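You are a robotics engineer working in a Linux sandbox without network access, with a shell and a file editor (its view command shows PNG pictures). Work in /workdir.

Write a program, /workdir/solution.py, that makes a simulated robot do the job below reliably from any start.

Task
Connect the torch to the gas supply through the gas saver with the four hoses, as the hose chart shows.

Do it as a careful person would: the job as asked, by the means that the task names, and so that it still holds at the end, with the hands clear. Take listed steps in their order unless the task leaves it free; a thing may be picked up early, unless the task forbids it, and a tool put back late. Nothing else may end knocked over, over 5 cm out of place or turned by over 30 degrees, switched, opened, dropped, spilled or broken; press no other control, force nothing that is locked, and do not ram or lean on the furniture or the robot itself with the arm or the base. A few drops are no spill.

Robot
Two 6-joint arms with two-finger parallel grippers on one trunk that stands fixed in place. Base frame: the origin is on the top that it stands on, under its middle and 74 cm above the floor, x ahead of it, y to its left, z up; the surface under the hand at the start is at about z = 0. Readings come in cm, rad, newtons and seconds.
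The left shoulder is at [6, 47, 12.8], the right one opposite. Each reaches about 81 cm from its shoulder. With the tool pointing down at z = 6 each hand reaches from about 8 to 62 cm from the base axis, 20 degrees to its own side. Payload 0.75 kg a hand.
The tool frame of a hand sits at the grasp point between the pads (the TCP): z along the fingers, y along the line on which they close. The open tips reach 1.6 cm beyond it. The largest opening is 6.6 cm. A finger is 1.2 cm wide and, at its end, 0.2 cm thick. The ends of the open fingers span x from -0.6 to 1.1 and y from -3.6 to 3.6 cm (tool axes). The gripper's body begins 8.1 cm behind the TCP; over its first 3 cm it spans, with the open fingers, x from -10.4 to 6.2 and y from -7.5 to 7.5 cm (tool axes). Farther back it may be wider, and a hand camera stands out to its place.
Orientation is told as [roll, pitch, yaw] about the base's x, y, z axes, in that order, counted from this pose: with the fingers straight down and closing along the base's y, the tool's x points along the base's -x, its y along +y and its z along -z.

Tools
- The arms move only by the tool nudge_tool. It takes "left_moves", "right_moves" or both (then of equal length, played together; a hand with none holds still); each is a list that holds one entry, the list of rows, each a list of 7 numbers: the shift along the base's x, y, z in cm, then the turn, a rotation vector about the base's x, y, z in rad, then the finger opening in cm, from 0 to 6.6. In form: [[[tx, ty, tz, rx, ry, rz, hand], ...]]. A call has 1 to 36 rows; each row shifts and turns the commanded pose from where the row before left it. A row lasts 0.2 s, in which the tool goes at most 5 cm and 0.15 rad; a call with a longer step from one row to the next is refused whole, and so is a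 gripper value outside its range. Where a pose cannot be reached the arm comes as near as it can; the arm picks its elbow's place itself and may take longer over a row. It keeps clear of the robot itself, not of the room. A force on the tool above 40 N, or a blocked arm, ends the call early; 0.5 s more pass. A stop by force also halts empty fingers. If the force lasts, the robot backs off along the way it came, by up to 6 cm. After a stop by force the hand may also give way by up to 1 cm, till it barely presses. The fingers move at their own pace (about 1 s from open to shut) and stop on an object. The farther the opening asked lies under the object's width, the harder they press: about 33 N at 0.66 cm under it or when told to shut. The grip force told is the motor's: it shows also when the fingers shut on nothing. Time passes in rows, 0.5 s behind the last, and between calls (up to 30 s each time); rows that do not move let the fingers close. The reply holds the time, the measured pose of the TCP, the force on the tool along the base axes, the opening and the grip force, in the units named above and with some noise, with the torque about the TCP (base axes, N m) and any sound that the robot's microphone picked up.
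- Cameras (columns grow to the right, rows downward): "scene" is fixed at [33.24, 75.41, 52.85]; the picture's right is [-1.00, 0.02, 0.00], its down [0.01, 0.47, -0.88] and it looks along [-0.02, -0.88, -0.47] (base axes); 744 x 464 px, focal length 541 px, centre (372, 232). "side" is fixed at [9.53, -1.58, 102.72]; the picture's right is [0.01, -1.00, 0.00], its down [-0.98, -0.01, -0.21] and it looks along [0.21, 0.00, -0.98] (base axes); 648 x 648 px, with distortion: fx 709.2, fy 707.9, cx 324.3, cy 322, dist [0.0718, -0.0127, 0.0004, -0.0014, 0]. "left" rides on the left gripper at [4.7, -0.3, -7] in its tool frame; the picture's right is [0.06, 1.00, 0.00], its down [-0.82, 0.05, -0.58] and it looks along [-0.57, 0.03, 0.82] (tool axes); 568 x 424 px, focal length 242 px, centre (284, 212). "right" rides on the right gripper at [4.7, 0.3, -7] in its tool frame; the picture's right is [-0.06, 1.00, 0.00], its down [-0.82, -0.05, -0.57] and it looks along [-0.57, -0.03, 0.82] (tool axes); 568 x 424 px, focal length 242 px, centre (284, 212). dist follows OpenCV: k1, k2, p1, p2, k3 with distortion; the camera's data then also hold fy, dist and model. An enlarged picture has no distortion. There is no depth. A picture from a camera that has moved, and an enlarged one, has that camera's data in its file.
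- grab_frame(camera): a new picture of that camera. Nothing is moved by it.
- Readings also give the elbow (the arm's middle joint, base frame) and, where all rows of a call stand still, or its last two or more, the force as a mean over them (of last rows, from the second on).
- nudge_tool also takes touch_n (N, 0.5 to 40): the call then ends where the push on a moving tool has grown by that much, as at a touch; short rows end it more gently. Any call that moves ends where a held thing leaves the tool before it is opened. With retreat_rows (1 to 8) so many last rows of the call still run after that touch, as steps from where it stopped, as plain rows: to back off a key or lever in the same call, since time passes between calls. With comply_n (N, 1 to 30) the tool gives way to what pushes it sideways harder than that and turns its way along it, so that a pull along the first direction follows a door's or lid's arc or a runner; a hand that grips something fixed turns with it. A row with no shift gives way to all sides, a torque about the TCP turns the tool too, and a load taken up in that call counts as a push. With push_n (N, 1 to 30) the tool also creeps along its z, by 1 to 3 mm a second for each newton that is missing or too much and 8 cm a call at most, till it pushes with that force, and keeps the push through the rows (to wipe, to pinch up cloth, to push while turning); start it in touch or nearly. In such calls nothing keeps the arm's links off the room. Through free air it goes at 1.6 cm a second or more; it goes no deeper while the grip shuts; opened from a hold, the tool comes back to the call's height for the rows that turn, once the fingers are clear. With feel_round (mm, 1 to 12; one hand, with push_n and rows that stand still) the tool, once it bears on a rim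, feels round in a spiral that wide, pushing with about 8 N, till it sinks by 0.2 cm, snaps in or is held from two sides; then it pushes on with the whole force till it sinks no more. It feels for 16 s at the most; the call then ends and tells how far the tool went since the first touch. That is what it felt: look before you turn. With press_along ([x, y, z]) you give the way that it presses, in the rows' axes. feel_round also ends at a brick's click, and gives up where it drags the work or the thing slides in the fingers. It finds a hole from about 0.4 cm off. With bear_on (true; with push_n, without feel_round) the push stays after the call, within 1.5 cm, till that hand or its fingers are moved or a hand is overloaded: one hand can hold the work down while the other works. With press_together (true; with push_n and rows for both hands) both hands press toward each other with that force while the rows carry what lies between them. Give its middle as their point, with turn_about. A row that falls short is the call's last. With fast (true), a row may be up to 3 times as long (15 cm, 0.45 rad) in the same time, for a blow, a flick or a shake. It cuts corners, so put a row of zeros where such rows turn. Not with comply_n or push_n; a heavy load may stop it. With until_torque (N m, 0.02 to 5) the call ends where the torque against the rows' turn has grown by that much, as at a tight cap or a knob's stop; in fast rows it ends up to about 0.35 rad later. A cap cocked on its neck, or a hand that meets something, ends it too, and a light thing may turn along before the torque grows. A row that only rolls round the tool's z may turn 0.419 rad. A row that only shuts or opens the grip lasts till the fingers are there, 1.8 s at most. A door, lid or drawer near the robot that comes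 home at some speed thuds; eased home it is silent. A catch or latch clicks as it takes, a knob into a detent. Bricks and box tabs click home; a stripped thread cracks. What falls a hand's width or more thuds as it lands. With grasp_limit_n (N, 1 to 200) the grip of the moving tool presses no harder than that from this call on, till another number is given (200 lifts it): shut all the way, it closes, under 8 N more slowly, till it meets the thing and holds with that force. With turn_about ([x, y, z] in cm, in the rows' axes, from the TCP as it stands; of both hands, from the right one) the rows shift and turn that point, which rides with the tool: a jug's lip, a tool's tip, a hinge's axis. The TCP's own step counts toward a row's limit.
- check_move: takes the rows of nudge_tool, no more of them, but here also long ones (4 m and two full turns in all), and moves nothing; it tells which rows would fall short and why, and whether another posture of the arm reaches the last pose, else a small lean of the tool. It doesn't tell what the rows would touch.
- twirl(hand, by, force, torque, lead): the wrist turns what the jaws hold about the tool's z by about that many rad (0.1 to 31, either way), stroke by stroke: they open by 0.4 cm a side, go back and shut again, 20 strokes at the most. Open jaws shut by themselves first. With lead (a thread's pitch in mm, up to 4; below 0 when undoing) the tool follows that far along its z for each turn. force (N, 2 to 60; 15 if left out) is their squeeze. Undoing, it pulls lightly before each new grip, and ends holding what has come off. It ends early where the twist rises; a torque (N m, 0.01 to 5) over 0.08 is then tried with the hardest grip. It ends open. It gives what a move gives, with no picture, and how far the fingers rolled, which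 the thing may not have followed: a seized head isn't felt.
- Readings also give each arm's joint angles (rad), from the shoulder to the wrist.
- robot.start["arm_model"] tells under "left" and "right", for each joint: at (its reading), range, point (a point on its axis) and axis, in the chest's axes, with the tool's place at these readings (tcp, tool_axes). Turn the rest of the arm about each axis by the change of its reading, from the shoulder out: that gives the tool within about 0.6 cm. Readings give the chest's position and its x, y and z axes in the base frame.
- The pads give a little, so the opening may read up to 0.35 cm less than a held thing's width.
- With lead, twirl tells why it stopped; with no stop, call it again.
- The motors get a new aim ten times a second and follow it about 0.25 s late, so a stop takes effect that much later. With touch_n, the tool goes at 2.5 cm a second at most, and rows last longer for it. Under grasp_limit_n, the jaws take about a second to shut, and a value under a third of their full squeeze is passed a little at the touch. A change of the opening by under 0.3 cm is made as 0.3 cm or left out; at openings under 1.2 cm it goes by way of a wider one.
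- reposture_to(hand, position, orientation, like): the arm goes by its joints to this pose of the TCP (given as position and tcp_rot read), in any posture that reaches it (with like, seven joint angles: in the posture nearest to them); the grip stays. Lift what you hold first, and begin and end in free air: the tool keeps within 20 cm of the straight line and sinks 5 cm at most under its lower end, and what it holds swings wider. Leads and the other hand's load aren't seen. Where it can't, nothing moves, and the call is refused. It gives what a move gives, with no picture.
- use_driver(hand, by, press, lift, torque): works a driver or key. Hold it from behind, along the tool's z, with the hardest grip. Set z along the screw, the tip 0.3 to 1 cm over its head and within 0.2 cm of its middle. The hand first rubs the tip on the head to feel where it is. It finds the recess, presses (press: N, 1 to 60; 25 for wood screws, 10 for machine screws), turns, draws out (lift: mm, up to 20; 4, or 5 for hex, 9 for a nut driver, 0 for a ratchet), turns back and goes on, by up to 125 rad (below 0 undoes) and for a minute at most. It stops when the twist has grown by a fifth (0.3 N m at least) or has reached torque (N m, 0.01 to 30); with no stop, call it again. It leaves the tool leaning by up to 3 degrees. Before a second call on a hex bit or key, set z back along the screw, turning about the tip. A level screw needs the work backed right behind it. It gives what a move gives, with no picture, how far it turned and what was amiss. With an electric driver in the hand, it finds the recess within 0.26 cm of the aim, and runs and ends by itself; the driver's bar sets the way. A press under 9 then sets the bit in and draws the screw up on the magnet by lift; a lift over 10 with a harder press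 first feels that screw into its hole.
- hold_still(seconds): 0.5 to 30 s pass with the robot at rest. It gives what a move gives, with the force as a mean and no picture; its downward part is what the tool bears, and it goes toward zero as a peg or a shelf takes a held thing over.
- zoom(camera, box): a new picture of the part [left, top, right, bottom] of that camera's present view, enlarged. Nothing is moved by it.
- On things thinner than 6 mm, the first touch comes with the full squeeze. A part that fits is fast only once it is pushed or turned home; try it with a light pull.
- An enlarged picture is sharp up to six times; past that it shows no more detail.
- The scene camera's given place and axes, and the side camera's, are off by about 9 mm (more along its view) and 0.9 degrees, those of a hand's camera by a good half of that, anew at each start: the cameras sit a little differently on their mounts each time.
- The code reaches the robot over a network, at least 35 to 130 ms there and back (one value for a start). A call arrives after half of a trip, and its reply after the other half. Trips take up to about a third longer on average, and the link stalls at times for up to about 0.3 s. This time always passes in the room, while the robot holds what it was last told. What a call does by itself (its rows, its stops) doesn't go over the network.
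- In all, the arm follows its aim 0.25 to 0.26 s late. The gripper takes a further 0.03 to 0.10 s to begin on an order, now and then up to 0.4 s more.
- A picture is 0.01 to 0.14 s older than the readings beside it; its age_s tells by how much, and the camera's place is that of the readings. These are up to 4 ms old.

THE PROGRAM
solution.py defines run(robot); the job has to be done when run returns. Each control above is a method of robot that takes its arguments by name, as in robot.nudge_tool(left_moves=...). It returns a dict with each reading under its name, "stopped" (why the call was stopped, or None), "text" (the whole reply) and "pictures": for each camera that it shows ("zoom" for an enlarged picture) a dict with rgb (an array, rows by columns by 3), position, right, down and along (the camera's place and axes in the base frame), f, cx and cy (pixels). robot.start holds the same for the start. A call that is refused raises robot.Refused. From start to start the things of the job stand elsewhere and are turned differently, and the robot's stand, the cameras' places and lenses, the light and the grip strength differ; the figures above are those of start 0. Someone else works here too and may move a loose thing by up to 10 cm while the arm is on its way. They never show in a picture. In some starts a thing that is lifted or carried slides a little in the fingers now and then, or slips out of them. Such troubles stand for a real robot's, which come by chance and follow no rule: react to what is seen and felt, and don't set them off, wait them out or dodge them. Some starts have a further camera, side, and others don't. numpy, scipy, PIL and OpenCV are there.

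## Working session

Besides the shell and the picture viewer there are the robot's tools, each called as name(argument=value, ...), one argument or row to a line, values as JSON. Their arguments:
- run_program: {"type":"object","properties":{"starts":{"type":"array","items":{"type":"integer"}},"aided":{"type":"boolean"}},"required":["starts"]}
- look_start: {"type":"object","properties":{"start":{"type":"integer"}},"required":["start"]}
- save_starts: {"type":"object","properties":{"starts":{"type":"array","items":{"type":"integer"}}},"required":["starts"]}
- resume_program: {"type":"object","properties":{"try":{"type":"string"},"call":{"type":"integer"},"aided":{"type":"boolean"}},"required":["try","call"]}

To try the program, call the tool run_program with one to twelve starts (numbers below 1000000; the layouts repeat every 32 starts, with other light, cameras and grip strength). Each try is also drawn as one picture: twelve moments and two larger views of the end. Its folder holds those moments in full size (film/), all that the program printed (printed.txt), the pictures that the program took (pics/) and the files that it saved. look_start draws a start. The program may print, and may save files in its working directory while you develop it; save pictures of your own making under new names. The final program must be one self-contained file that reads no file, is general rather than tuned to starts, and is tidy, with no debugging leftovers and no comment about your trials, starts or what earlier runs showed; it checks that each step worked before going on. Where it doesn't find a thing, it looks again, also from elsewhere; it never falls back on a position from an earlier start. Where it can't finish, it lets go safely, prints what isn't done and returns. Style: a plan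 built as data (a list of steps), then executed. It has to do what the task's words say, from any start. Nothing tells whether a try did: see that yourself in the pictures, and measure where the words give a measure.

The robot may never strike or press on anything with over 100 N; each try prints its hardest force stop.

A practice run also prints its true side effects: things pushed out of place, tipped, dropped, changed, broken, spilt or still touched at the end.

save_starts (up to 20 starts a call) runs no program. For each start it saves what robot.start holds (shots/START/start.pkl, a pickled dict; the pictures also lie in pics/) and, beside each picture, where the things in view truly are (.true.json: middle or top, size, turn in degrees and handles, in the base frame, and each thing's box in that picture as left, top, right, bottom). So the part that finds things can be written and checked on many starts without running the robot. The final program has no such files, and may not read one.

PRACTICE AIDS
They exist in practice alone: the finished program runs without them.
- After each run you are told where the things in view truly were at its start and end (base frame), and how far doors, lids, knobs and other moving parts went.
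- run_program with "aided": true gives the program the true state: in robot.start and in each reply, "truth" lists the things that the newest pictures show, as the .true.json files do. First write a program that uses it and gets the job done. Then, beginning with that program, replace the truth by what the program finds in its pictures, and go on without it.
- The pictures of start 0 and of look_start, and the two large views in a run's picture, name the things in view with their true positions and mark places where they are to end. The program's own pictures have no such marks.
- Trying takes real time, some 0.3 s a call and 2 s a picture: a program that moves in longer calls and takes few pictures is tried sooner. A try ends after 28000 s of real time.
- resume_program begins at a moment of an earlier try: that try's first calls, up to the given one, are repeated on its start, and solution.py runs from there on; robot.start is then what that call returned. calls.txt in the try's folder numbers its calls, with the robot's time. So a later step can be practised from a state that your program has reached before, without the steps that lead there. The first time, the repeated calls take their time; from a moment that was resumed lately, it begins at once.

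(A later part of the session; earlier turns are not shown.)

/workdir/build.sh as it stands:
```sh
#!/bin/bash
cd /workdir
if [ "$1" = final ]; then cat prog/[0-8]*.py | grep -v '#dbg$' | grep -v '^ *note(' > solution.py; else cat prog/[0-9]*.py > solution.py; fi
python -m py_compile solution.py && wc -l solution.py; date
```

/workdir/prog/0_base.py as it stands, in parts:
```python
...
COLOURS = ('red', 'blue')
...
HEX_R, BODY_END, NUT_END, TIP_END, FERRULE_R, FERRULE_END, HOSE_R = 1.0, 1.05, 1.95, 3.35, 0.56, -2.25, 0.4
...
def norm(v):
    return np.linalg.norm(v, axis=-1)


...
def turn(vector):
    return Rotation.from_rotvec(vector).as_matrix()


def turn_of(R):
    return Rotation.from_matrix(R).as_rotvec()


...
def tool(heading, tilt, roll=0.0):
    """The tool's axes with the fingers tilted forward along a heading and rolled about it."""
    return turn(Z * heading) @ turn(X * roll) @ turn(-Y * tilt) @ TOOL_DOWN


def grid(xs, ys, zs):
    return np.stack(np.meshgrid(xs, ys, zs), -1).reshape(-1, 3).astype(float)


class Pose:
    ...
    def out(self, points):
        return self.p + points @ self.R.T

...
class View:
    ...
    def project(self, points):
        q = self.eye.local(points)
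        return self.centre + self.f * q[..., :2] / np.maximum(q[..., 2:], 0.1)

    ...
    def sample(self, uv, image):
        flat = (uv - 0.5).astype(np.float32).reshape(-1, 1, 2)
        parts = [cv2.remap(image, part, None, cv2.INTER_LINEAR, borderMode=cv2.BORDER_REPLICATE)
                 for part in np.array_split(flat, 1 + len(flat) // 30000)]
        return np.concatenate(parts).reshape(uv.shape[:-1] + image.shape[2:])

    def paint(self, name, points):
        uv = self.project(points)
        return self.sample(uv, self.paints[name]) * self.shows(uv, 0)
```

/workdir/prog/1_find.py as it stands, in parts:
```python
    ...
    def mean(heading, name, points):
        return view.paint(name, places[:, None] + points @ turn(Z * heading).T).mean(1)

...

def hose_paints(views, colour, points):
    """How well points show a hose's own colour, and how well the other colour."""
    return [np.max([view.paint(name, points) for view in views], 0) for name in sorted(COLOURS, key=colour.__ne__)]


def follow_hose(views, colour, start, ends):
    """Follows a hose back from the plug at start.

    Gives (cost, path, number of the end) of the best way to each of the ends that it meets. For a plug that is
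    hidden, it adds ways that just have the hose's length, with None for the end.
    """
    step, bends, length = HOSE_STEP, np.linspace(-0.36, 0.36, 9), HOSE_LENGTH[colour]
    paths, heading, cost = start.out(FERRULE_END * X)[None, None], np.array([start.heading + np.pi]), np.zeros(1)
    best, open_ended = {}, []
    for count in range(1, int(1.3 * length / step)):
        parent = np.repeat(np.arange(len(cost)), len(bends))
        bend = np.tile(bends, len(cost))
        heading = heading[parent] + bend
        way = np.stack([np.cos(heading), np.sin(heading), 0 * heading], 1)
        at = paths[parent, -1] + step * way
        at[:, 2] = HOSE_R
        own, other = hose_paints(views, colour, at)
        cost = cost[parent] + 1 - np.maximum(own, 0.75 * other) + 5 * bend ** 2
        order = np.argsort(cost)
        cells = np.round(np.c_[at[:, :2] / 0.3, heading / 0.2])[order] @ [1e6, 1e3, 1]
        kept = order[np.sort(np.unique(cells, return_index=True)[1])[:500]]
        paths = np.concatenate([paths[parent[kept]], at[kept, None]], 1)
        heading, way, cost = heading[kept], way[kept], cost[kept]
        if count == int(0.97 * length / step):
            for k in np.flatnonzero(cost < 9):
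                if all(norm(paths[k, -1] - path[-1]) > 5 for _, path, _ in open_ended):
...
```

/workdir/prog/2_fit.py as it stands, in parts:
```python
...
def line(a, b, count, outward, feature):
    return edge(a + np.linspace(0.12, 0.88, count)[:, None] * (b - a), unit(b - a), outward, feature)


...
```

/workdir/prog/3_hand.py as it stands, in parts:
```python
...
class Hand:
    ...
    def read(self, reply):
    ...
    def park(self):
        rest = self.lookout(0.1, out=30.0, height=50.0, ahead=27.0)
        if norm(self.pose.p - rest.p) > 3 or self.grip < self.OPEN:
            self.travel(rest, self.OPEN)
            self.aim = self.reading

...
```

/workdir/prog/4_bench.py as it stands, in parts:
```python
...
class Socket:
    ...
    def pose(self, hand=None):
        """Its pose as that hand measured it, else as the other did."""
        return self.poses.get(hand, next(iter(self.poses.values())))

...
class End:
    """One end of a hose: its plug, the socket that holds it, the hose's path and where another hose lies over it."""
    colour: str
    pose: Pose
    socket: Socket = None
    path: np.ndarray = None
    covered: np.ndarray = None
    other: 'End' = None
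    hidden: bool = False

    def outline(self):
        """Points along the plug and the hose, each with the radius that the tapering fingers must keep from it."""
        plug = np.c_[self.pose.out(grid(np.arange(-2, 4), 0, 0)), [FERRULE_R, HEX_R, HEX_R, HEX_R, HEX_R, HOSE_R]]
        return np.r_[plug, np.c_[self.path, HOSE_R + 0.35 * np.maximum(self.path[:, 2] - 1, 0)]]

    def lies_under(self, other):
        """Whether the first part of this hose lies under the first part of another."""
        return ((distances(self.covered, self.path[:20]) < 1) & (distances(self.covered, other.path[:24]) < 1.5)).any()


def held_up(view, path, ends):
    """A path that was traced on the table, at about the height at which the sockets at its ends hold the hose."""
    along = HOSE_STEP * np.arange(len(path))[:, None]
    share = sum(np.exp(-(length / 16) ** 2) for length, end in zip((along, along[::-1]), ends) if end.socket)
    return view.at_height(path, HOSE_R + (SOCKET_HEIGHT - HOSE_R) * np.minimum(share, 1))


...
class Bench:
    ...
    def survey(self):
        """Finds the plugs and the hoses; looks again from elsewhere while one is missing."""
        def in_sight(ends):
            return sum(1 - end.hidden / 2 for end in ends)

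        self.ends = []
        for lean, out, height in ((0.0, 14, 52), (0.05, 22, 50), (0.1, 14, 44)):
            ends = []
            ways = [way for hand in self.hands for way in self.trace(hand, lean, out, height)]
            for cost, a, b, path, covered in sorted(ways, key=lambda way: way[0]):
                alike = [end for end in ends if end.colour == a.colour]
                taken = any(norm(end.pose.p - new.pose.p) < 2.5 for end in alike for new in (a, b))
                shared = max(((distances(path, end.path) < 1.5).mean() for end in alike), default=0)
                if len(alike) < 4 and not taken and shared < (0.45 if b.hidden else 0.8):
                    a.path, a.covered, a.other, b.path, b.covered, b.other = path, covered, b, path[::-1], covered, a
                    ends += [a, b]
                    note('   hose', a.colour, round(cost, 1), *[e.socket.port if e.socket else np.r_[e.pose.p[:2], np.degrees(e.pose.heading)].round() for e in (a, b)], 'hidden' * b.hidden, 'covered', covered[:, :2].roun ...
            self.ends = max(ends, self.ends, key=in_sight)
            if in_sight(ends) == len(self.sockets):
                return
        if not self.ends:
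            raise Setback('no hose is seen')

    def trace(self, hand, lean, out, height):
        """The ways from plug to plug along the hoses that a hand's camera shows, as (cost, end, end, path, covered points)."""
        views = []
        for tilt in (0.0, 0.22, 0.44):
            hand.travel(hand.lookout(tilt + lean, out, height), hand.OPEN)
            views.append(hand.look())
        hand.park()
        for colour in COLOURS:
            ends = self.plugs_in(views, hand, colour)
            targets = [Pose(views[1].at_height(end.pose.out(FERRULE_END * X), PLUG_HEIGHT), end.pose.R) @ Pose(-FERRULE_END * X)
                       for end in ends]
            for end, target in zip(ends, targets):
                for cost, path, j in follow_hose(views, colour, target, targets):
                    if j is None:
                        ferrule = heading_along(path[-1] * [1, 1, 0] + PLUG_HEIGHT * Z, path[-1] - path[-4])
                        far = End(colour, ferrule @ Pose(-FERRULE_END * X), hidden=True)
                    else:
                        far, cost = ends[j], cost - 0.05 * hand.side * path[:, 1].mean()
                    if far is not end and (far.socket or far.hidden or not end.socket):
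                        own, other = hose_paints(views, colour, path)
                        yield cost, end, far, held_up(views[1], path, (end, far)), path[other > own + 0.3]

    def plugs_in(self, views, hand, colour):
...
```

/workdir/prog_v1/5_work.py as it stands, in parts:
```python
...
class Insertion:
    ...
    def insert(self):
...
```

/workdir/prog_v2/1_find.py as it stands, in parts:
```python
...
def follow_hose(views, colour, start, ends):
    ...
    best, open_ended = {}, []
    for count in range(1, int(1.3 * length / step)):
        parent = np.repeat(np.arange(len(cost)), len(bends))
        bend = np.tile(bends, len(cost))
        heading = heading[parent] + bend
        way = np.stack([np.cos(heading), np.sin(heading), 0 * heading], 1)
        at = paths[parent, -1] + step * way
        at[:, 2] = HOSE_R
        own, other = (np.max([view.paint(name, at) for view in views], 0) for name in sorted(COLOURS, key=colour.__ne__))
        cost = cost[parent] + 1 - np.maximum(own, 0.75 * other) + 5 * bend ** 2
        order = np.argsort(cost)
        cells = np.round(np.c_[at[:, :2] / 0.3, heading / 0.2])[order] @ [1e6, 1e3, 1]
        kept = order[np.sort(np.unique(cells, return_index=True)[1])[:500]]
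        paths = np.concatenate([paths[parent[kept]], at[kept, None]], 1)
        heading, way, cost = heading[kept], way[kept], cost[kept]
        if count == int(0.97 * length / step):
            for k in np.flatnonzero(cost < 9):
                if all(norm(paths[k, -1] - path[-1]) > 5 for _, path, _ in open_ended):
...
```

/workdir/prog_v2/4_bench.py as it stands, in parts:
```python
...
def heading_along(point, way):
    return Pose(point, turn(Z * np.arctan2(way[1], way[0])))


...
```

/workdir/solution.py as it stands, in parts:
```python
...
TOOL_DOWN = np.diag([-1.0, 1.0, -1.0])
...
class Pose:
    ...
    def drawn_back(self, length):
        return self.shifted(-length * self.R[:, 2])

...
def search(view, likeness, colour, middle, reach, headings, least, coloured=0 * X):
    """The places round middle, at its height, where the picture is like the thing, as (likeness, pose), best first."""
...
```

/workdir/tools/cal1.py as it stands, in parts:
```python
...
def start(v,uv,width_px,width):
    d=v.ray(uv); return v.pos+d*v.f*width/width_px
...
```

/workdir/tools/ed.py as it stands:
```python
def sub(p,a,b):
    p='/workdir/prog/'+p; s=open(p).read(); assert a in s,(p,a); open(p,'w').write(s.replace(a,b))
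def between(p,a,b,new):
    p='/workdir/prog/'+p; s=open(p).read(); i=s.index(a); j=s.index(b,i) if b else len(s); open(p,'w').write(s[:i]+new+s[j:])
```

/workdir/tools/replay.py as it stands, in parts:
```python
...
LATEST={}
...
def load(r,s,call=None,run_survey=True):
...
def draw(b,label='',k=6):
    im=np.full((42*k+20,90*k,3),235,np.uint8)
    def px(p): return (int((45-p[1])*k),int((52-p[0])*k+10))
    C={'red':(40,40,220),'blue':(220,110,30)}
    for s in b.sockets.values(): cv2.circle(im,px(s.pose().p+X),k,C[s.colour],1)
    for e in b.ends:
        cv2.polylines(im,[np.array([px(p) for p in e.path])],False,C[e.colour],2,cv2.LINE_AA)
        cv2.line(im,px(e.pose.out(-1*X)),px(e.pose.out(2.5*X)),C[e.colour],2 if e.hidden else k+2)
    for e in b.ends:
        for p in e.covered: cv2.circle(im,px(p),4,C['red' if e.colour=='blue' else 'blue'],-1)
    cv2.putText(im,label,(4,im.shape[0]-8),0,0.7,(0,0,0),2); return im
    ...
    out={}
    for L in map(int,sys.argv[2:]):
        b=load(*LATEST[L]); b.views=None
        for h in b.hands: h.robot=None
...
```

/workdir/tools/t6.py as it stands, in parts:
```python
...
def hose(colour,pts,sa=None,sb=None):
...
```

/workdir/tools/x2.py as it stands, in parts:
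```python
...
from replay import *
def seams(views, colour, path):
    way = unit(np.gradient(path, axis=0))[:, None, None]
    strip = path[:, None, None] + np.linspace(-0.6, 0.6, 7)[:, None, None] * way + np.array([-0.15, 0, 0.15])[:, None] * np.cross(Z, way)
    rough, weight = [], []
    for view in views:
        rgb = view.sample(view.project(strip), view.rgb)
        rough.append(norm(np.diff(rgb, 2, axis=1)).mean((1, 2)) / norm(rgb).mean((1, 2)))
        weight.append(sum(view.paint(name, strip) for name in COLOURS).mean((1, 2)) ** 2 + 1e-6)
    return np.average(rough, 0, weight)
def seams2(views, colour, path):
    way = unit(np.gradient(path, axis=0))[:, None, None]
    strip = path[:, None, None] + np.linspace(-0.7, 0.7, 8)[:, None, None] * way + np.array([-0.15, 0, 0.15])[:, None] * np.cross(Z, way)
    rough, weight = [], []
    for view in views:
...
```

```bash
cd /workdir && cp -r prog prog_v3 && cd tools && python - <<'E'
from ed import sub, between
between('1_find.py','def hose_paints(','def follow_hose(','''def seams(views, colour, path):
    """How much a hose's colour and shading are broken at each point of its path, as where another hose lies over it."""
    frames = [heading_along(point, way) for point, way in zip(path, np.gradient(path, axis=0))]
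    lines = np.array([grid(np.linspace(-0.7, 0.7, 8), aside, 0) @ turn(Z * angle)
                      for aside in np.linspace(-0.3, 0.3, 5) for angle in (-0.2, 0, 0.2)])
    points, breaks = np.array([frame.out(lines) for frame in frames]), []
    for view in views:
        rgb = view.sample(view.project(points), view.rgb)
        breaks.append(norm(np.diff(rgb, axis=2)).sum(2) / (norm(rgb).mean(2) + 20) + 1 - view.paint(colour, points).mean(2))
    return np.min(breaks, (0, 2))


''')
sub('1_find.py',"""        own, other = hose_paints(views, colour, at)
""","""        own, other = (np.max([view.paint(name, at) for view in views], 0) for name in sorted(COLOURS, key=colour.__ne__))
""")
between('4_bench.py','''    """One end of a hose:''','def held_up','''    """One end of a hose: its plug, the socket that holds it, and the hose's path and seams from here on."""
    colour: str
    pose: Pose
    socket: Socket = None
    path: np.ndarray = None
    seams: np.ndarray = None
    other: 'End' = None
    hidden: bool = False

    def outline(self):
        """Points along the plug and the hose, each with the radius that the tapering fingers must keep from it."""
        plug = np.c_[self.pose.out(grid(np.arange(-2, 4), 0, 0)), [FERRULE_R, HEX_R, HEX_R, HEX_R, HEX_R, HOSE_R]]
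        return np.r_[plug, np.c_[self.path, HOSE_R + 0.35 * np.maximum(self.path[:, 2] - 1, 0)]]

    def dips(self, other):
        """The places on this hose's path where it passes under another hose."""
        near = norm(self.path[:, None, :2] - other.path[:, :2]) < 1.2
        return np.flatnonzero(near.any(1) & (self.seams > 0.06 + 1.3 * (near * other.seams).max(1)))


''')
sub('4_bench.py',"for cost, a, b, path, covered in sorted","for cost, a, b, path, breaks in sorted")
sub('4_bench.py',"a.path, a.covered, a.other, b.path, b.covered, b.other = path, covered, b, path[::-1], covered, a","a.path, a.seams, a.other, b.path, b.seams, b.other = path, breaks, b, path[::-1], breaks[::-1], a")
sub('4_bench.py',", 'covered', covered[:, :2].round().tolist())",")")
sub('4_bench.py',"(cost, end, end, path, covered points)","(cost, end, end, path, seams)")
sub('4_bench.py',"""                        own, other = hose_paints(views, colour, path)
                        yield cost, end, far, held_up(views[1], path, (end, far)), path[other > own + 0.3]
""","""                        yield cost, end, far, held_up(views[1], path, (end, far)), seams(views, colour, path)
""")
E
cd .. && ./build.sh && python - <<'E'
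s=open('/workdir/tools/replay.py').read()
s=s.replace("""        for p in e.covered: cv2.circle(im,px(p),4,C['red' if e.colour=='blue' else 'blue'],-1)""","""        for o in b.ends[::2]:
            if o not in (e,e.other):
                for k in e.dips(o):
                    cv2.line(im,px(e.path[max(k-1,0)]),px(e.path[min(k+1,len(e.path)-1)]),(0,200,0),3)""")
s=s.replace("""    for L in map(int,sys.argv[2:]):
        b=load(*LATEST[L]); b.views=None""","""    for L in sys.argv[2:]:
        L=int(L) if L.isdigit() else L
        b=load(*(LATEST[L] if isinstance(L,int) else map(int,L.split('.')))); b.views=None""")
open('/workdir/tools/replay.py','w').write(s)
E
X="23.12.142 23.12.192 23.12.248 23.12.355 23.12.429 23.12.510 23.0.393 23.0.443 23.0.498 23.2.372 23.2.506 23.2.536 19.3.91 19.12.210 19.12.315 19.12.367"
(python tools/replay.py /workdir/v/L0.pkl $(seq 0 23) & (python tools/replay.py /workdir/v/L1.pkl $(seq 24 31); python tools/replay.py /workdir/v/L2.pkl $X); wait); cat > tools/all.py <<'E'
import sys; sys.path.insert(0,'/workdir/tools')
from replay import *
B={k:v for n in range(3) for k,v in pickle.load(open(f'/workdir/v/L{n}.pkl','rb')).items()}
if __name__=='__main__':
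    for k,b in B.items():
        print(k,[(e.colour[0],o.colour[0],e.path[d].mean(0)[:2].round().tolist(),round(float(e.seams[d].max()),2)) for e in b.ends[::2] for o in b.ends[::2] if o is not e for d in [e.dips(o)] if len(d)])
    keys=[k for k in B if isinstance(k,str)]
    ims=[draw(B[k],str(k),5) for k in keys]
    cv2.imwrite('/workdir/v/a.png',np.vstack([np.hstack([cv2.copyMakeBorder(i,1,1,1,1,0) for i in ims[r*4:r*4+4]]) for r in range(len(ims)//4)]))
E
python tools/all.py | grep -v '\[\]'
```

```text
1416 solution.py
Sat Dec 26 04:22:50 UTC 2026
0 [('r', 'b', [19.0, -18.0], 1.01)]
1 [('b', 'r', [22.0, 14.0], 1.36)]
2 [('r', 'b', [16.0, -11.0], 1.1), ('b', 'r', [17.0, 17.0], 1.17)]
3 [('b', 'b', [22.0, -1.0], 0.71)]
4 [('r', 'b', [25.0, 9.0], 1.97)]
5 [('r', 'b', [30.0, -28.0], 1.86)]
6 [('b', 'r', [20.0, 17.0], 1.1)]
8 [('b', 'r', [19.0, 18.0], 1.17), ('r', 'b', [22.0, 10.0], 1.0)]
9 [('b', 'r', [25.0, -27.0], 1.24)]
11 [('b', 'r', [21.0, -17.0], 1.4)]
12 [('r', 'b', [31.0, -20.0], 2.11), ('b', 'b', [24.0, 3.0], 0.89), ('b', 'r', [28.0, 5.0], 1.01)]
14 [('b', 'r', [20.0, -7.0], 1.04)]
16 [('b', 'r', [25.0, 12.0], 1.09)]
18 [('r', 'b', [32.0, -7.0], 1.92)]
21 [('r', 'b', [33.0, 12.0], 1.71)]
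26 [('r', 'b', [26.0, -4.0], 1.54)]
27 [('b', 'r', [22.0, -10.0], 1.09)]
28 [('b', 'r', [25.0, -7.0], 1.08)]
29 [('b', 'r', [18.0, -8.0], 1.06)]
31 [('b', 'r', [27.0, -22.0], 1.48), ('r', 'b', [24.0, 5.0], 1.11)]
23.12.142 [('r', 'b', [31.0, -21.0], 2.37), ('b', 'b', [24.0, 3.0], 0.84), ('b', 'r', [28.0, 5.0], 1.0)]
23.12.192 [('r', 'b', [31.0, -22.0], 2.18), ('r', 'b', [32.0, -5.0], 1.66), ('b', 'b', [26.0, -5.0], 1.01), ('b', 'r', [27.0, -5.0], 1.01)]
23.12.248 [('r', 'b', [32.0, -19.0], 2.19), ('r', 'b', [30.0, 3.0], 1.09), ('b', 'b', [24.0, -1.0], 0.83), ('b', 'r', [26.0, 3.0], 1.15)]
23.12.355 [('r', 'b', [33.0, -16.0], 2.13), ('b', 'b', [27.0, 2.0], 0.8), ('b', 'r', [31.0, 7.0], 1.39), ('r', 'b', [34.0, 7.0], 1.37)]
23.12.429 [('b', 'b', [37.0, -3.0], 0.8), ('r', 'b', [30.0, -19.0], 1.73), ('b', 'b', [29.0, 2.0], 0.59)]
23.12.510 [('r', 'b', [31.0, -19.0], 2.25), ('b', 'b', [35.0, 3.0], 0.4)]
23.0.393 [('r', 'b', [17.0, -17.0], 1.02)]
23.0.443 [('b', 'r', [27.0, -11.0], 1.1), ('r', 'b', [22.0, -17.0], 1.08)]
23.0.498 [('r', 'b', [30.0, -15.0], 1.48)]
23.2.372 [('r', 'b', [23.0, -10.0], 1.1)]
23.2.506 [('r', 'b', [27.0, -14.0], 1.37)]
23.2.536 [('r', 'b', [26.0, -14.0], 1.49)]
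19.3.91 [('b', 'b', [22.0, -1.0], 0.66)]
19.12.210 [('b', 'r', [28.0, -4.0], 1.35), ('b', 'b', [25.0, -4.0], 0.44), ('b', 'r', [27.0, -4.0], 1.01), ('r', 'b', [31.0, -19.0], 1.63), ('r', 'b', [30.0, -5.0], 0.14), ('r', 'b', [34.0, -5.0], 1.2)]
19.12.315 [('r', 'b', [31.0, -19.0], 1.78), ('b', 'b', [25.0, -0.0], 0.67), ('b', 'r', [27.0, 0.0], 0.46), ('b', 'r', [33.0, -19.0], 0.86)]
19.12.367 [('b', 'b', [24.0, -2.0], 0.79), ('r', 'b', [27.0, -20.0], 1.15)]
```

View /workdir/v/a.png

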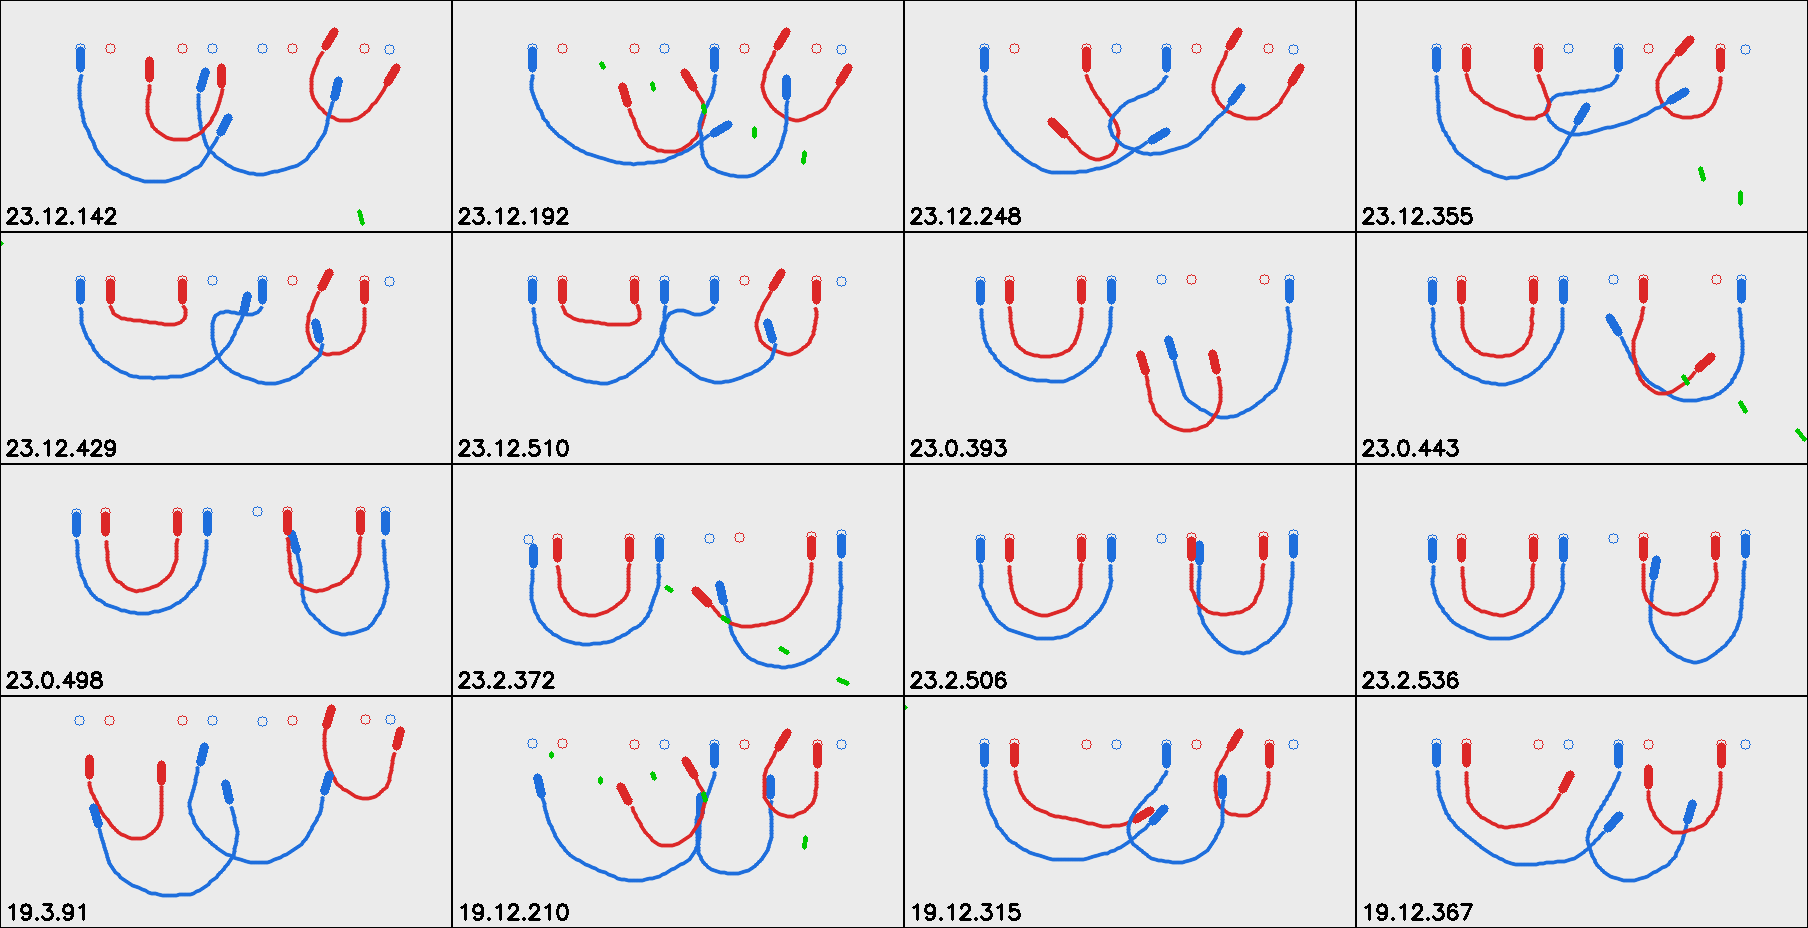

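```bash
cd /workdir && sed -i 's/for k in e.dips(o):/for q in e.dips(o):/; s/px(e.path\[max(k-1,0)\]),px(e.path\[min(k+1,len(e.path)-1)\])/px(e.path[max(q-1,0)]),px(e.path[min(q+1,len(e.path)-1)])/' tools/replay.py; awk -F'[][]' '$2>=506' runs/023_start2/notes.txt | grep -vE '   hose (red|blue)|socket \[|  see|  up |press|DEPTH|inspect' | cut -c1-230 | head -64; grep -rl "check_move" runs/*/calls.txt | head -3
```

```text
[506] >>> the blue socket of the gas saver OUT right 0.3 0.0
[508]    hover [ 35.24 -13.69   1.69] [33.3 17.7 -5.9] 0.88 moved [-0.39  0.23  0.82]
[510]    tug right 17 [ 21.37 -14.97   0.43] [ 0.   0.  28.3] 0.3 0 [-4.5  0.   0. ] 4.7
[512]    hose fit [ 20.79 -15.29   2.86] [ 0.  -0.1 34.4] 0.89
[514]    hose fit [ 20.69 -15.37   3.06] [-0.   0.1 34.8] 0.79
[516]    hose grip 0.52 [0.05 0.03 0.36]
[518]       * 717.3 ["right hand out of reach, approached as far as the arm can: row 8 (row 8: the arm would meet the robot's body; short by 0.4 cm and 0.0 rad)"]
[518]    tugged [-3.08 -0.44  0.36] [ 0.9  3.2 -1.5]
[519]       * 718.1 ["right hand out of reach, approached as far as the arm can: row 1 (row 1: the arm would meet the robot's body; short by 0.4 cm and 0.0 rad)"]
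[520] SETBACK plug a hose into the blue socket of the gas saver OUT its plug had to be drawn clear first
[536] >>> the blue socket of the gas saver OUT right 0.3 0.0
[538]    hover [ 32.29 -14.53   1.55] [18.5 16.7 -8.9] 0.88 moved [-0.39 -0.02  0.68]
[540]    tug right 16 [ 19.18 -15.2    0.42] [ 0.   0.  31.7] 0.3 0 [-11.26  -6.5    0.  ] 2.7
[541]       * 751.8 ["right hand out of reach, approached as far as the arm can: row 9 (row 9: the arm would meet the robot's body; short by 1.3 cm and 0.035 rad)"]
[542]       * 752.6 ["right hand out of reach, approached as far as the arm can: row 1 (row 1: the arm would meet the robot's body; short by 1.6 cm and 0.017 rad)"]
[542] SETBACK plug a hose into the blue socket of the gas saver OUT the right hand did not get to its place
[557] >>> the blue socket of the gas saver OUT right 0.3 0.0
[559]    hover [ 32.31 -14.54   1.56] [18.6 16.7 -8.8] 0.88 moved [-0.38 -0.02  0.69]
[561]    tug right 21 [ 16.59 -17.02   0.45] [ 0.   0.  45.3] 0.3 0 [-3.9   2.25  0.  ] 4.31
[562]       * 782.9 ["right hand out of reach, approached as far as the arm can: row 9 (row 9: the arm would meet the robot's body; short by 2.1 cm and 0.07 rad)"]
[563]       * 783.7 ["right hand out of reach, approached as far as the arm can: row 1 (row 1: the arm would meet the robot's body; short by 1.4 cm and 0.035 rad)"]
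[563] SETBACK plug a hose into the blue socket of the gas saver OUT the right hand did not get to its place
[578] >>> the blue socket of the gas saver OUT right 0.3 0.0
[580]    hover [ 32.36 -14.56   1.57] [18.5 16.4 -8.9] 0.93 moved [-0.35 -0.15  0.7 ]
[582]    tug right 2 [ 28.71 -14.49   0.4 ] [ 0.   0.  -2.5] 0.3 0.11 [-0.  -4.5  0. ] 3.93
[584]    hose fit [ 26.99 -13.67   2.54] [-0.   0.  -5.9] 0.14
[584] SETBACK plug a hose into the blue socket of the gas saver OUT the blue hose is not clear to see
[600] >>> the blue socket of the gas saver OUT right 0.3 0.0
[602]    hover [ 32.27 -14.54   1.54] [18.5 16.8 -8.9] 0.84 moved [-0.39 -0.01  0.67]
[604]    tug right 12 [ 21.65 -14.2    0.41] [0.  0.  6.9] 0.0 0 [-11.26  -6.5    0.  ] 5.74
[606]    hose fit [ 21.08 -14.08   2.47] [-0.   0.  19.4] 0.57
[608]    hose fit [ 21.04 -14.15   2.81] [ 0.  -0.  18.6] 0.46
[608] SETBACK plug a hose into the blue socket of the gas saver OUT the blue hose is not clear to see
[624] >>> the blue socket of the gas saver OUT right 0.3 0.0
[626]    hover [ 32.3  -14.54   1.52] [18.5 16.7 -8.9] 0.88 moved [-0.39 -0.05  0.65]
[628]    tug right 24 [ 15.16 -18.63   0.49] [ 0.   0.  57.5] 0.3 0 [-4.5  0.   0. ] 4.55
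[630]    hose fit [ 16.22 -18.39   0.98] [-0.   0.  61.9] 0.57
[632]    hose fit [ 16.24 -18.26   1.16] [ 0.  -0.1 61.6] 0.46
[632] SETBACK plug a hose into the blue socket of the gas saver OUT the blue hose is not clear to see
[648] >>> the blue socket of the gas saver OUT right 0.3 0.0
[650]    hover [ 32.31 -14.53   1.55] [18.6 16.6 -8.9] 0.86 moved [-0.38 -0.03  0.68]
[652]    tug right 16 [ 19.01 -14.89   0.42] [ 0.   0.  29.4] 0.3 0 [-11.26  -6.5    0.  ] 5.9
[653]       * 912.8 ["right hand out of reach, approached as far as the arm can: row 9 (row 9: the arm would meet the robot's body; short by 2.3 cm and 0.052 rad)"]
[654]       * 913.6 ["right hand out of reach, approached as far as the arm can: row 1 (row 1: the arm would meet the robot's body; short by 1.9 cm and 0.017 rad)"]
[654] SETBACK plug a hose into the blue socket of the gas saver OUT the right hand did not get to its place
[669] >>> the blue socket of the gas saver OUT right 0.3 0.0
[671]    hover [ 32.29 -14.55   1.53] [18.5 16.7 -8.9] 0.88 moved [-0.39 -0.03  0.66]
[673]    tug right 9 [ 23.76 -14.02   0.41] [ 0.   0.  -0.1] 0.15 0 [-11.26  -6.5    0.  ] 8.02
[675]    hose fit [ 23.07 -13.68   2.62] [-0.   0.1  5.7] 0.75
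[677]    hose fit [ 22.96 -13.72   2.9 ] [ 0.  -0.2  5.9] 0.64
[679]    hose grip 0.49 [0.06 0.1  0.14]
[681]       * 955.4 ["right hand out of reach, approached as far as the arm can: row 16 (row 16: the arm would meet the robot's body; short by 0.5 cm and 0.0 rad)"]
[681]    tugged [-6.35 -3.89  0.44] [ 1.   3.7 -1.1]
[683] SETBACK plug a hose into the blue socket of the gas saver OUT its plug had to be drawn clear first
[684]       * 960.7 ["right hand out of reach, approached as far as the arm can: row 1 (row 1: the arm would meet the robot's body; short by 1.3 cm and 0.0 rad)"]
[699] >>> the blue socket of the gas saver OUT right 0.3 0.0
[701]    hover [ 26.5  -17.25   1.17] [ 0.8 10.6 -9. ] 0.96 moved [-0.4   0.25  0.3 ]
[703]    down [ 26.65 -17.24   1.21] [ 0.6 10.4 -9.2] 0.94 [ 0.82 -0.07  4.34]
[705]    down [ 26.67 -17.26   1.2 ] [ 0.7 10.4 -9.2] 0.92 [0.67 0.09 2.26]
[706]    at [ 0.35 -0.11  1.  ] [0.1 0.5 1.9]
[724]       * 1025.1 ['the right tool went since the first touch: [0.84, -0.09, -0.1]', 'stopped in row 3 (right hand): it sank and bears again, or is held from two sides; the commanded pose is now the measured one']
[732]       * 1036.7 ['heard: snap']
[733] RESULT the blue socket of the gas saver OUT True [ 1.45  0.04 -0.02]
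[779] real time 1175.0 cpu 87.81
runs/014_start0/calls.txt
```

```bash
cd /workdir && sed -n 1,60p runs/014_start0/solution.py | cut -c1-200 | tail -45; head -c 1500 runs/014_start0/printed.txt; python - <<'E'
import sys,pickle,glob,re
sys.path.insert(0,'/workdir'); import os; os.chdir('/tmp')
from solution import *
for d in sorted(glob.glob('/workdir/runs/02[1-3]_start*')):
    ks=[int(k) for k in re.findall(r"\[(\d+)\].*would meet the robot's body",open(d+'/notes.txt').read())]
    if not ks: continue
    L={l[0]:l for l in pickle.load(open(d+'/log.pkl','rb'))}
    for k in ks:
        _,n,p,R,rep=L[k]; R=Rotation.from_euler('xyz',rep[n+'_tcp_rot']).as_matrix()@TOOL_DOWN; P=Pose(rep[n+'_position'],R)
        print(d[14:],k,n,P.p,'z',R[:,2],'wrist',P.drawn_back(20).p,round(norm(P.drawn_back(20).p[:2]),1),'motor',P.out(np.array([-10.4,0,-10])),round(norm(P.out(np.array([-10.4,0,-10]))[:2]),1))
E
```

```text
    return v / np.maximum(np.linalg.norm(v, axis=-1, keepdims=True), 1e-9)


def turn(vector):
    return Rotation.from_rotvec(vector).as_matrix()


def turn_of(R):
    return Rotation.from_matrix(R).as_rotvec()


class Pose:
    def __init__(self, p, R):
        self.p, self.R = np.array(p, float), np.array(R, float)

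    def __matmul__(self, other):
        return Pose(self.p + self.R @ other.p, self.R @ other.R)

    def inverse(self):
        return Pose(-self.p @ self.R, self.R.T)

    def out(self, points):
        return self.p + points @ self.R.T

    def local(self, points):
        return (points - self.p) @ self.R

    def shifted(self, step):
        return Pose(self.p + step, self.R)

    @property
    def axis(self):
        return self.R[:, 0]

    @property
    def heading(self):
        return np.arctan2(self.R[1, 0], self.R[0, 0])


class View:
    def __init__(self, picture):
        self.rgb = np.asarray(picture['rgb'], np.float32)
        axes = np.array([picture['right'], picture['down'], picture['along']]).T
        self.eye = Pose(picture['position'], Rotation.from_matrix(axes).as_matrix())
        self.f, self.centre = picture['f'], np.array([picture['cx'], picture['cy']])
{'stopped': None, 'text': "left hand would fall short: row 1 (row 1: the arm would meet the robot's body; short by 1.0 cm and 0.0 rad; no clear posture reaches the last pose from here; it does with the tool turned by [-0.262, 0.0, 0.0] rad about the base axes)", 'left hand would fall short': "row 1 (row 1: the arm would meet the robot's body; short by 1.0 cm and 0.0 rad; no clear posture reaches the last pose from here; it does with the tool turned by [-0.262, 0.0, 0.0] rad about the base axes)", 'truth': [{'name': 'blue hose', 'centre': [17.5, 11.0, 0.5], 'corners': [[13.2, 19.6, 0.4], [17.2, 1.9, 0.4], [30.1, 0.7, 0.9], [23.3, 26.3, 0.9]], 'top_z': 0.9}, {'name': 'blue hose plug', 'centre': [26.2, 27.0, 0.9], 'size': [2.0, 1.7, 5.6], 'yaw': -75.0, 'tilt': 90, 'foot_top_z': [0.0, 1.7]}, {'name': 'blue hose plug', 'centre': [33.0, 1.4, 0.9], 'size': [2.0, 1.7, 5.6], 'yaw': -75.0, 'tilt': 90,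 'foot_top_z': [0.0, 1.7]}, {'name': 'red hose', 'centre': [31.1, 18.5, 0.5], 'corners': [[28.1, 23.1, 0.4], [29.8, 12.9, 0.4], [38.0, 11.9, 0.9], [36.6, 26.3, 0.9]], 'top_z': 0.9}, {'name': 'red hose plug', 'centre': [39.6, 26.6, 0.9], 'size': [2.0, 1.7, 5.6], 'yaw': -85.0, 'tilt': 90, 'foot_top_z': [0.0, 1.7]}, {'name': 'red hose plug', 'centre': [41.0, 12.2, 0.9], 'size': [2.0, 1.7, 5.6], 'yaw': -85.0, 'tilt': 90, 'foot_top_z': [0.0, 1.7]}, {'name': 'blue hose', 'centre': [23.9, -25.8, 0.7], 'corners': [[19.2, -17.5, 1.1], [23.4, -34.4, 0.4], [37.3, -33.4, 0.9], [28.0, -10.3, 0.9]], 'to022_start8 520 left [16.54 20.54  3.69] z [ 0.24 -0.12 -0.96] wrist [11.71 23.   22.94] 25.8 motor [22.34 16.04 16.11] 27.5
023_start2 518 right [ 17.04 -16.21   5.38] z [ 0.23  0.21 -0.95] wrist [ 12.36 -20.45  24.36] 23.9 motor [ 23.14 -13.18  18.1 ] 26.6
023_start2 519 right [ 17.   -16.3    5.33] z [ 0.23  0.21 -0.95] wrist [ 12.34 -20.5   24.32] 23.9 motor [ 23.11 -13.25  18.04] 26.6
023_start2 541 right [ 16.95 -17.62  14.43] z [ 0.25  0.2  -0.95] wrist [ 12.04 -21.57  33.41] 24.7 motor [ 23.33 -15.15  27.13] 27.8
023_start2 542 right [ 16.96 -17.63  14.41] z [ 0.25  0.2  -0.95] wrist [ 12.   -21.58  33.38] 24.7 motor [ 23.31 -15.16  27.13] 27.8
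023_start2 562 right [ 15.12 -20.2   14.82] z [ 0.19  0.24 -0.95] wrist [ 11.26 -25.05  33.83] 27.5 motor [ 21.01 -16.54  27.47] 26.7
023_start2 563 right [ 15.16 -20.1   14.65] z [ 0.19  0.24 -0.95] wrist [ 11.29 -24.95  33.66] 27.4 motor [ 21.06 -16.45  27.3 ] 26.7
023_start2 653 right [ 17.17 -17.53  14.93] z [ 0.25  0.18 -0.95] wrist [ 12.13 -21.09  33.95] 24.3 motor [ 23.77 -15.42  27.59] 28.3
023_start2 654 right [ 17.17 -17.56  14.89] z [ 0.25  0.18 -0.95] wrist [ 12.11 -21.08  33.92] 24.3 motor [ 23.76 -15.44  27.55] 28.3
023_start2 681 right [ 16.13 -18.04   5.09] z [ 0.17  0.04 -0.99] wrist [ 12.8  -18.89  24.79] 22.8 motor [ 24.71 -18.    16.69] 30.6
023_start2 684 right [ 15.94 -18.44   2.61] z [ 0.16  0.04 -0.99] wrist [ 12.65 -19.19  22.32] 23.0 motor [ 24.54 -18.35  14.2 ] 30.6
```

```bash
cd /workdir && cat prog/0_base.py prog/1_find.py prog/2_fit.py prog/3_hand.py > solution.py && cat >> solution.py <<'E'


def run(robot):
    import re, pickle
    hands = [Hand(robot, n) for n in ('left', 'right')]
    for h in hands:
        h.park()
    h = hands[1]
    out = []
    for tilt, heading, y, z in itertools.product((0.3, 0.0, -0.35), (-1.4, -0.7, 0, 0.7, 1.4), (-28, -18, -8, 2), (2, 12)):
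        P = Pose([32, y, z], tool(heading, tilt))
        rows = [[*(P.p - h.aim.p), *turn_of(P.R @ h.aim.R.T), 4.5]] + [[-1, 0, 0, 0, 0, 0, 4.5]] * 26
        try:
            t = robot.check_move(right_moves=[[list(map(float, r)) for r in rows]])['text']
        except robot.Refused as why:
            t = 'refused ' + str(why)
        out.append((tilt, heading, y, z, t))
    pickle.dump(out, open('probe.pkl', 'wb'))
    print(out[0], out[50])
E
```

```text
(no output)
```

run_program(
  starts=[2],
)

```text
start 2: the program crashed; ended at 2 s after 1 calls; force stops 0; side effects: none; picture: runs/024_start2/film.png
truly, at the start (base frame, cm): blue hose middle [22.6, 16.0, 0.5]; blue hose plug middle [36.0, 28.5, 0.9], turned -94.0 degrees; blue hose plug middle [34.2, 2.0, 0.9], turned -93.0 degrees; red hose middle [20.1, 15.6, 1.1]; red hose plug middle [26.9, 24.7, 0.9], turned -73.0 degrees; red hose plug middle [30.5, 14.2, 0.9], turned -57.0 degrees; blue hose middle [17.3, -22.3, 0.7]; blue hose plug middle [28.0, -7.5, 0.9], turned -78.0 degrees; blue hose plug middle [31.3, -32.8, 0.9], turned -80.0 degrees; red hose middle [20.2, -12.2, 0.5]; red hose plug middle [28.6, -4.2, 0.9], turned -84.0 degrees; red hose plug middle [30.3, -17.9, 0.9], turned -81.0 degrees; hose chart middle [55.2, -2.1, 14.8], turned -92.0 degrees
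truly, at the end (base frame, cm): blue hose middle [22.6, 16.0, 0.5]; blue hose plug middle [36.0, 28.5, 0.9], turned -94.0 degrees; blue hose plug middle [34.2, 2.0, 0.9], turned -93.0 degrees; red hose middle [20.1, 15.6, 1.1]; red hose plug middle [26.9, 24.7, 0.9], turned -73.0 degrees; red hose plug middle [30.5, 14.2, 0.9], turned -57.0 degrees; blue hose middle [17.3, -22.3, 0.7]; blue hose plug middle [28.0, -7.5, 0.9], turned -78.0 degrees; blue hose plug middle [31.3, -32.8, 0.9], turned -80.0 degrees; red hose middle [20.2, -12.2, 0.5]; red hose plug middle [28.6, -4.2, 0.9], turned -84.0 degrees; red hose plug middle [30.3, -17.9, 0.9], turned -81.0 degrees; hose chart middle [55.2, -2.1, 14.8], turned -92.0 degrees; scrap tray middle [23.0, 49.0, 1.5], turned -90.0 degrees
Traceback (most recent call last):
  File "solution.py", line 695, in run
    h.park()
    ~~~~~~^^
  File "solution.py", line 656, in park
    self.travel(rest, self.OPEN)
    ~~~~~~~~~~~^^^^^^^^^^^^^^^^^
  File "solution.py", line 618, in travel
    self.go(over, goal, grip=grip, pace=pace)
    ~~~~~~~^^^^^^^^^^^^^^^^^^^^^^^^^^^^^^^^^^
  File "solution.py", line 608, in go
    if self.move(*goals, **how) or not self.stopped and self.move(goals[-1], **how):
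       ~~~~~~~~~^^^^^^^^^^^^^^^
  File "solution.py", line 604, in move
    return self.play(rows + [np.zeros(6)] * rest, **options)
           ~~~~~~~~~^^^^^^^^^^^^^^^^^^^^^^^^^^^^^^^^^^^^^^^^
  File "solution.py", line 588, in play
    trace_call(self, part, options, reply)  #dbg
    ^^^^^^^^^^
NameError: name 'trace_call' is not defined
```

```bash
cd /workdir && grep -v '#dbg$' solution.py | grep -v '^ *note(' > v/probe.py && cp v/probe.py solution.py && python -m py_compile solution.py
```

```text
(no output)
```

run_program(
  starts=[2],
)

```text
start 2: the program ran to its end; ended at 14 s after 122 calls; force stops 0; side effects: none; picture: runs/025_start2/film.png
truly, at the start (base frame, cm): blue hose middle [22.6, 16.0, 0.5]; blue hose plug middle [36.0, 28.5, 0.9], turned -94.0 degrees; blue hose plug middle [34.2, 2.0, 0.9], turned -93.0 degrees; red hose middle [20.1, 15.6, 1.1]; red hose plug middle [26.9, 24.7, 0.9], turned -73.0 degrees; red hose plug middle [30.5, 14.2, 0.9], turned -57.0 degrees; blue hose middle [17.3, -22.3, 0.7]; blue hose plug middle [28.0, -7.5, 0.9], turned -78.0 degrees; blue hose plug middle [31.3, -32.8, 0.9], turned -80.0 degrees; red hose middle [20.2, -12.2, 0.5]; red hose plug middle [28.6, -4.2, 0.9], turned -84.0 degrees; red hose plug middle [30.3, -17.9, 0.9], turned -81.0 degrees; hose chart middle [55.2, -2.1, 14.8], turned -92.0 degrees
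truly, at the end (base frame, cm): blue hose middle [22.6, 16.0, 0.5]; blue hose plug middle [36.0, 28.5, 0.9], turned -94.0 degrees; blue hose plug middle [34.2, 2.0, 0.9], turned -93.0 degrees; red hose middle [20.1, 15.6, 1.1]; red hose plug middle [26.9, 24.7, 0.9], turned -73.0 degrees; red hose plug middle [30.5, 14.2, 0.9], turned -57.0 degrees; blue hose middle [17.3, -22.3, 0.7]; blue hose plug middle [28.0, -7.5, 0.9], turned -78.0 degrees; blue hose plug middle [31.3, -32.8, 0.9], turned -80.0 degrees; red hose middle [20.2, -12.2, 0.5]; red hose plug middle [28.6, -4.2, 0.9], turned -84.0 degrees; red hose plug middle [30.3, -17.9, 0.9], turned -81.0 degrees; scrap tray middle [23.0, 49.0, 1.5], turned -90.0 degrees; hose chart middle [55.2, -2.1, 14.8], turned -92.0 degrees
(0.3, -1.4, -28, 2, "right hand would fall short: row 20, 21, 22, 23, 24, 25, 26, 27 (row 20: the arm would meet the robot's body; short by 0.5 cm and 0.0 rad; no clear posture reaches the last pose from here; it does with the tool turned by [-0.087, 0.489, -0.157] rad about the base axes)") (0.0, -0.7, -18, 2, "right hand would fall short: row 20, 21, 22, 23, 24, 25, 26, 27 (row 20: the arm would meet the robot's body; short by 0.5 cm and 0.0 rad; no clear posture reaches the last pose from here; it does with the tool turned by [-0.052, 0.524, 0.0] rad about the base axes)")
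```

```bash
cd /workdir && ./build.sh && python - <<'E'
import sys,pickle,re,os
sys.path.insert(0,'/workdir'); os.chdir('/tmp')
from solution import *
out=pickle.load(open('/workdir/runs/025_start2/probe.pkl','rb'))
class R: start=pickle.load(open('/workdir/shots/2/start.pkl','rb')) if os.path.exists('/workdir/shots/2') else pickle.load(open('/workdir/shots/8/start.pkl','rb'))
h=Hand(R,'right'); print(h.arm.points)
T={}
for tilt,heading,y,z,t in out:
    m=re.search(r'fall short: row ([\d, ]+) \(row \d+: (.{22})',t)
    if not m: T[tilt,heading,y,z]='   none   '; continue
    rows=list(map(int,m[1].split(','))); k=rows[0]
    x=33-k+.5; P=Pose([x,y,z],tool(heading,tilt)); w=P.drawn_back(20).p
    T[tilt,heading,y,z]=f"{x:4.1f}/{w[0]:4.1f}{'b' if 'meet' in m[2] else 'r'}"
for tilt in (0.3,0.0,-0.35):
    for heading in (-1.4,-.7,0,.7,1.4):
        print(f'{tilt:5} {heading:4}',' | '.join(' '.join(T[tilt,heading,y,z] for z in (2,12)) for y in (-28,-18,-8,2)))
E
```

```text
1416 solution.py
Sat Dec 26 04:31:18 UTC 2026
[[  6.   -47.     8.  ]
 [  6.   -47.    12.8 ]
 [ 11.81 -36.97  41.11]
 [ 21.48 -20.26  46.34]
 [ 26.32 -11.91  48.96]
 [ 26.23 -12.04  38.48]]
  0.3 -1.4 13.5/12.5b 13.5/12.5b | 15.5/14.5b 15.5/14.5b | 17.5/16.5b 17.5/16.5b | 32.5/31.5r 32.5/31.5r
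  0.3 -0.7 16.5/12.0b 16.5/12.0b | 18.5/14.0b 18.5/14.0b | 21.5/17.0b 21.5/17.0b | 23.5/19.0b 23.5/19.0b
  0.3    0 16.5/10.6b 16.5/10.6b | 18.5/12.6b 19.5/13.6b | 21.5/15.6b 21.5/15.6b | 23.5/17.6b 23.5/17.6b
  0.3  0.7 14.5/10.0b 14.5/10.0b | 16.5/12.0b 16.5/12.0b | 18.5/14.0b 18.5/14.0b | 21.5/17.0b 21.5/17.0b
  0.3  1.4  9.5/ 8.5b  9.5/ 8.5b | 12.5/11.5b 12.5/11.5b | 14.5/13.5b 14.5/13.5b | 16.5/15.5b 16.5/15.5b
  0.0 -1.4 10.5/10.5b 10.5/10.5b | 13.5/13.5b 13.5/13.5b | 15.5/15.5b 15.5/15.5b | 17.5/17.5b 17.5/17.5b
  0.0 -0.7 10.5/10.5b 10.5/10.5b | 13.5/13.5b 13.5/13.5b | 15.5/15.5b 15.5/15.5b | 17.5/17.5b 17.5/17.5b
  0.0    0 10.5/10.5b 10.5/10.5b | 13.5/13.5b 13.5/13.5b | 15.5/15.5b 15.5/15.5b | 17.5/17.5b 17.5/17.5b
  0.0  0.7 10.5/10.5b 10.5/10.5b | 12.5/12.5b 12.5/12.5b | 15.5/15.5b 15.5/15.5b | 17.5/17.5b 17.5/17.5b
  0.0  1.4 10.5/10.5b 10.5/10.5b | 12.5/12.5b 12.5/12.5b | 14.5/14.5b 14.5/14.5b | 17.5/17.5b 17.5/17.5b
-0.35 -1.4 15.5/16.7b  8.5/ 9.7b | 10.5/11.7b 10.5/11.7b | 12.5/13.7b 12.5/13.7b | 15.5/16.7b 15.5/16.7b
-0.35 -0.7    none       none    |  6.5/11.7b  6.5/11.7b |  9.5/14.7b  9.5/14.7b | 11.5/16.7b 11.5/16.7b
-0.35    0    none       none    |  6.5/13.4b  6.5/13.4b |  8.5/15.4b  8.5/15.4b | 10.5/17.4b 32.5/39.4r
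-0.35  0.7  6.5/11.7b  6.5/11.7b |  8.5/13.7b  8.5/13.7b | 10.5/15.7b 10.5/15.7b | 32.5/37.7r 32.5/37.7r
-0.35  1.4 10.5/11.7b 10.5/11.7b | 12.5/13.7b 12.5/13.7b | 15.5/16.7b 15.5/16.7b | 32.5/33.7r 32.5/33.7r
```

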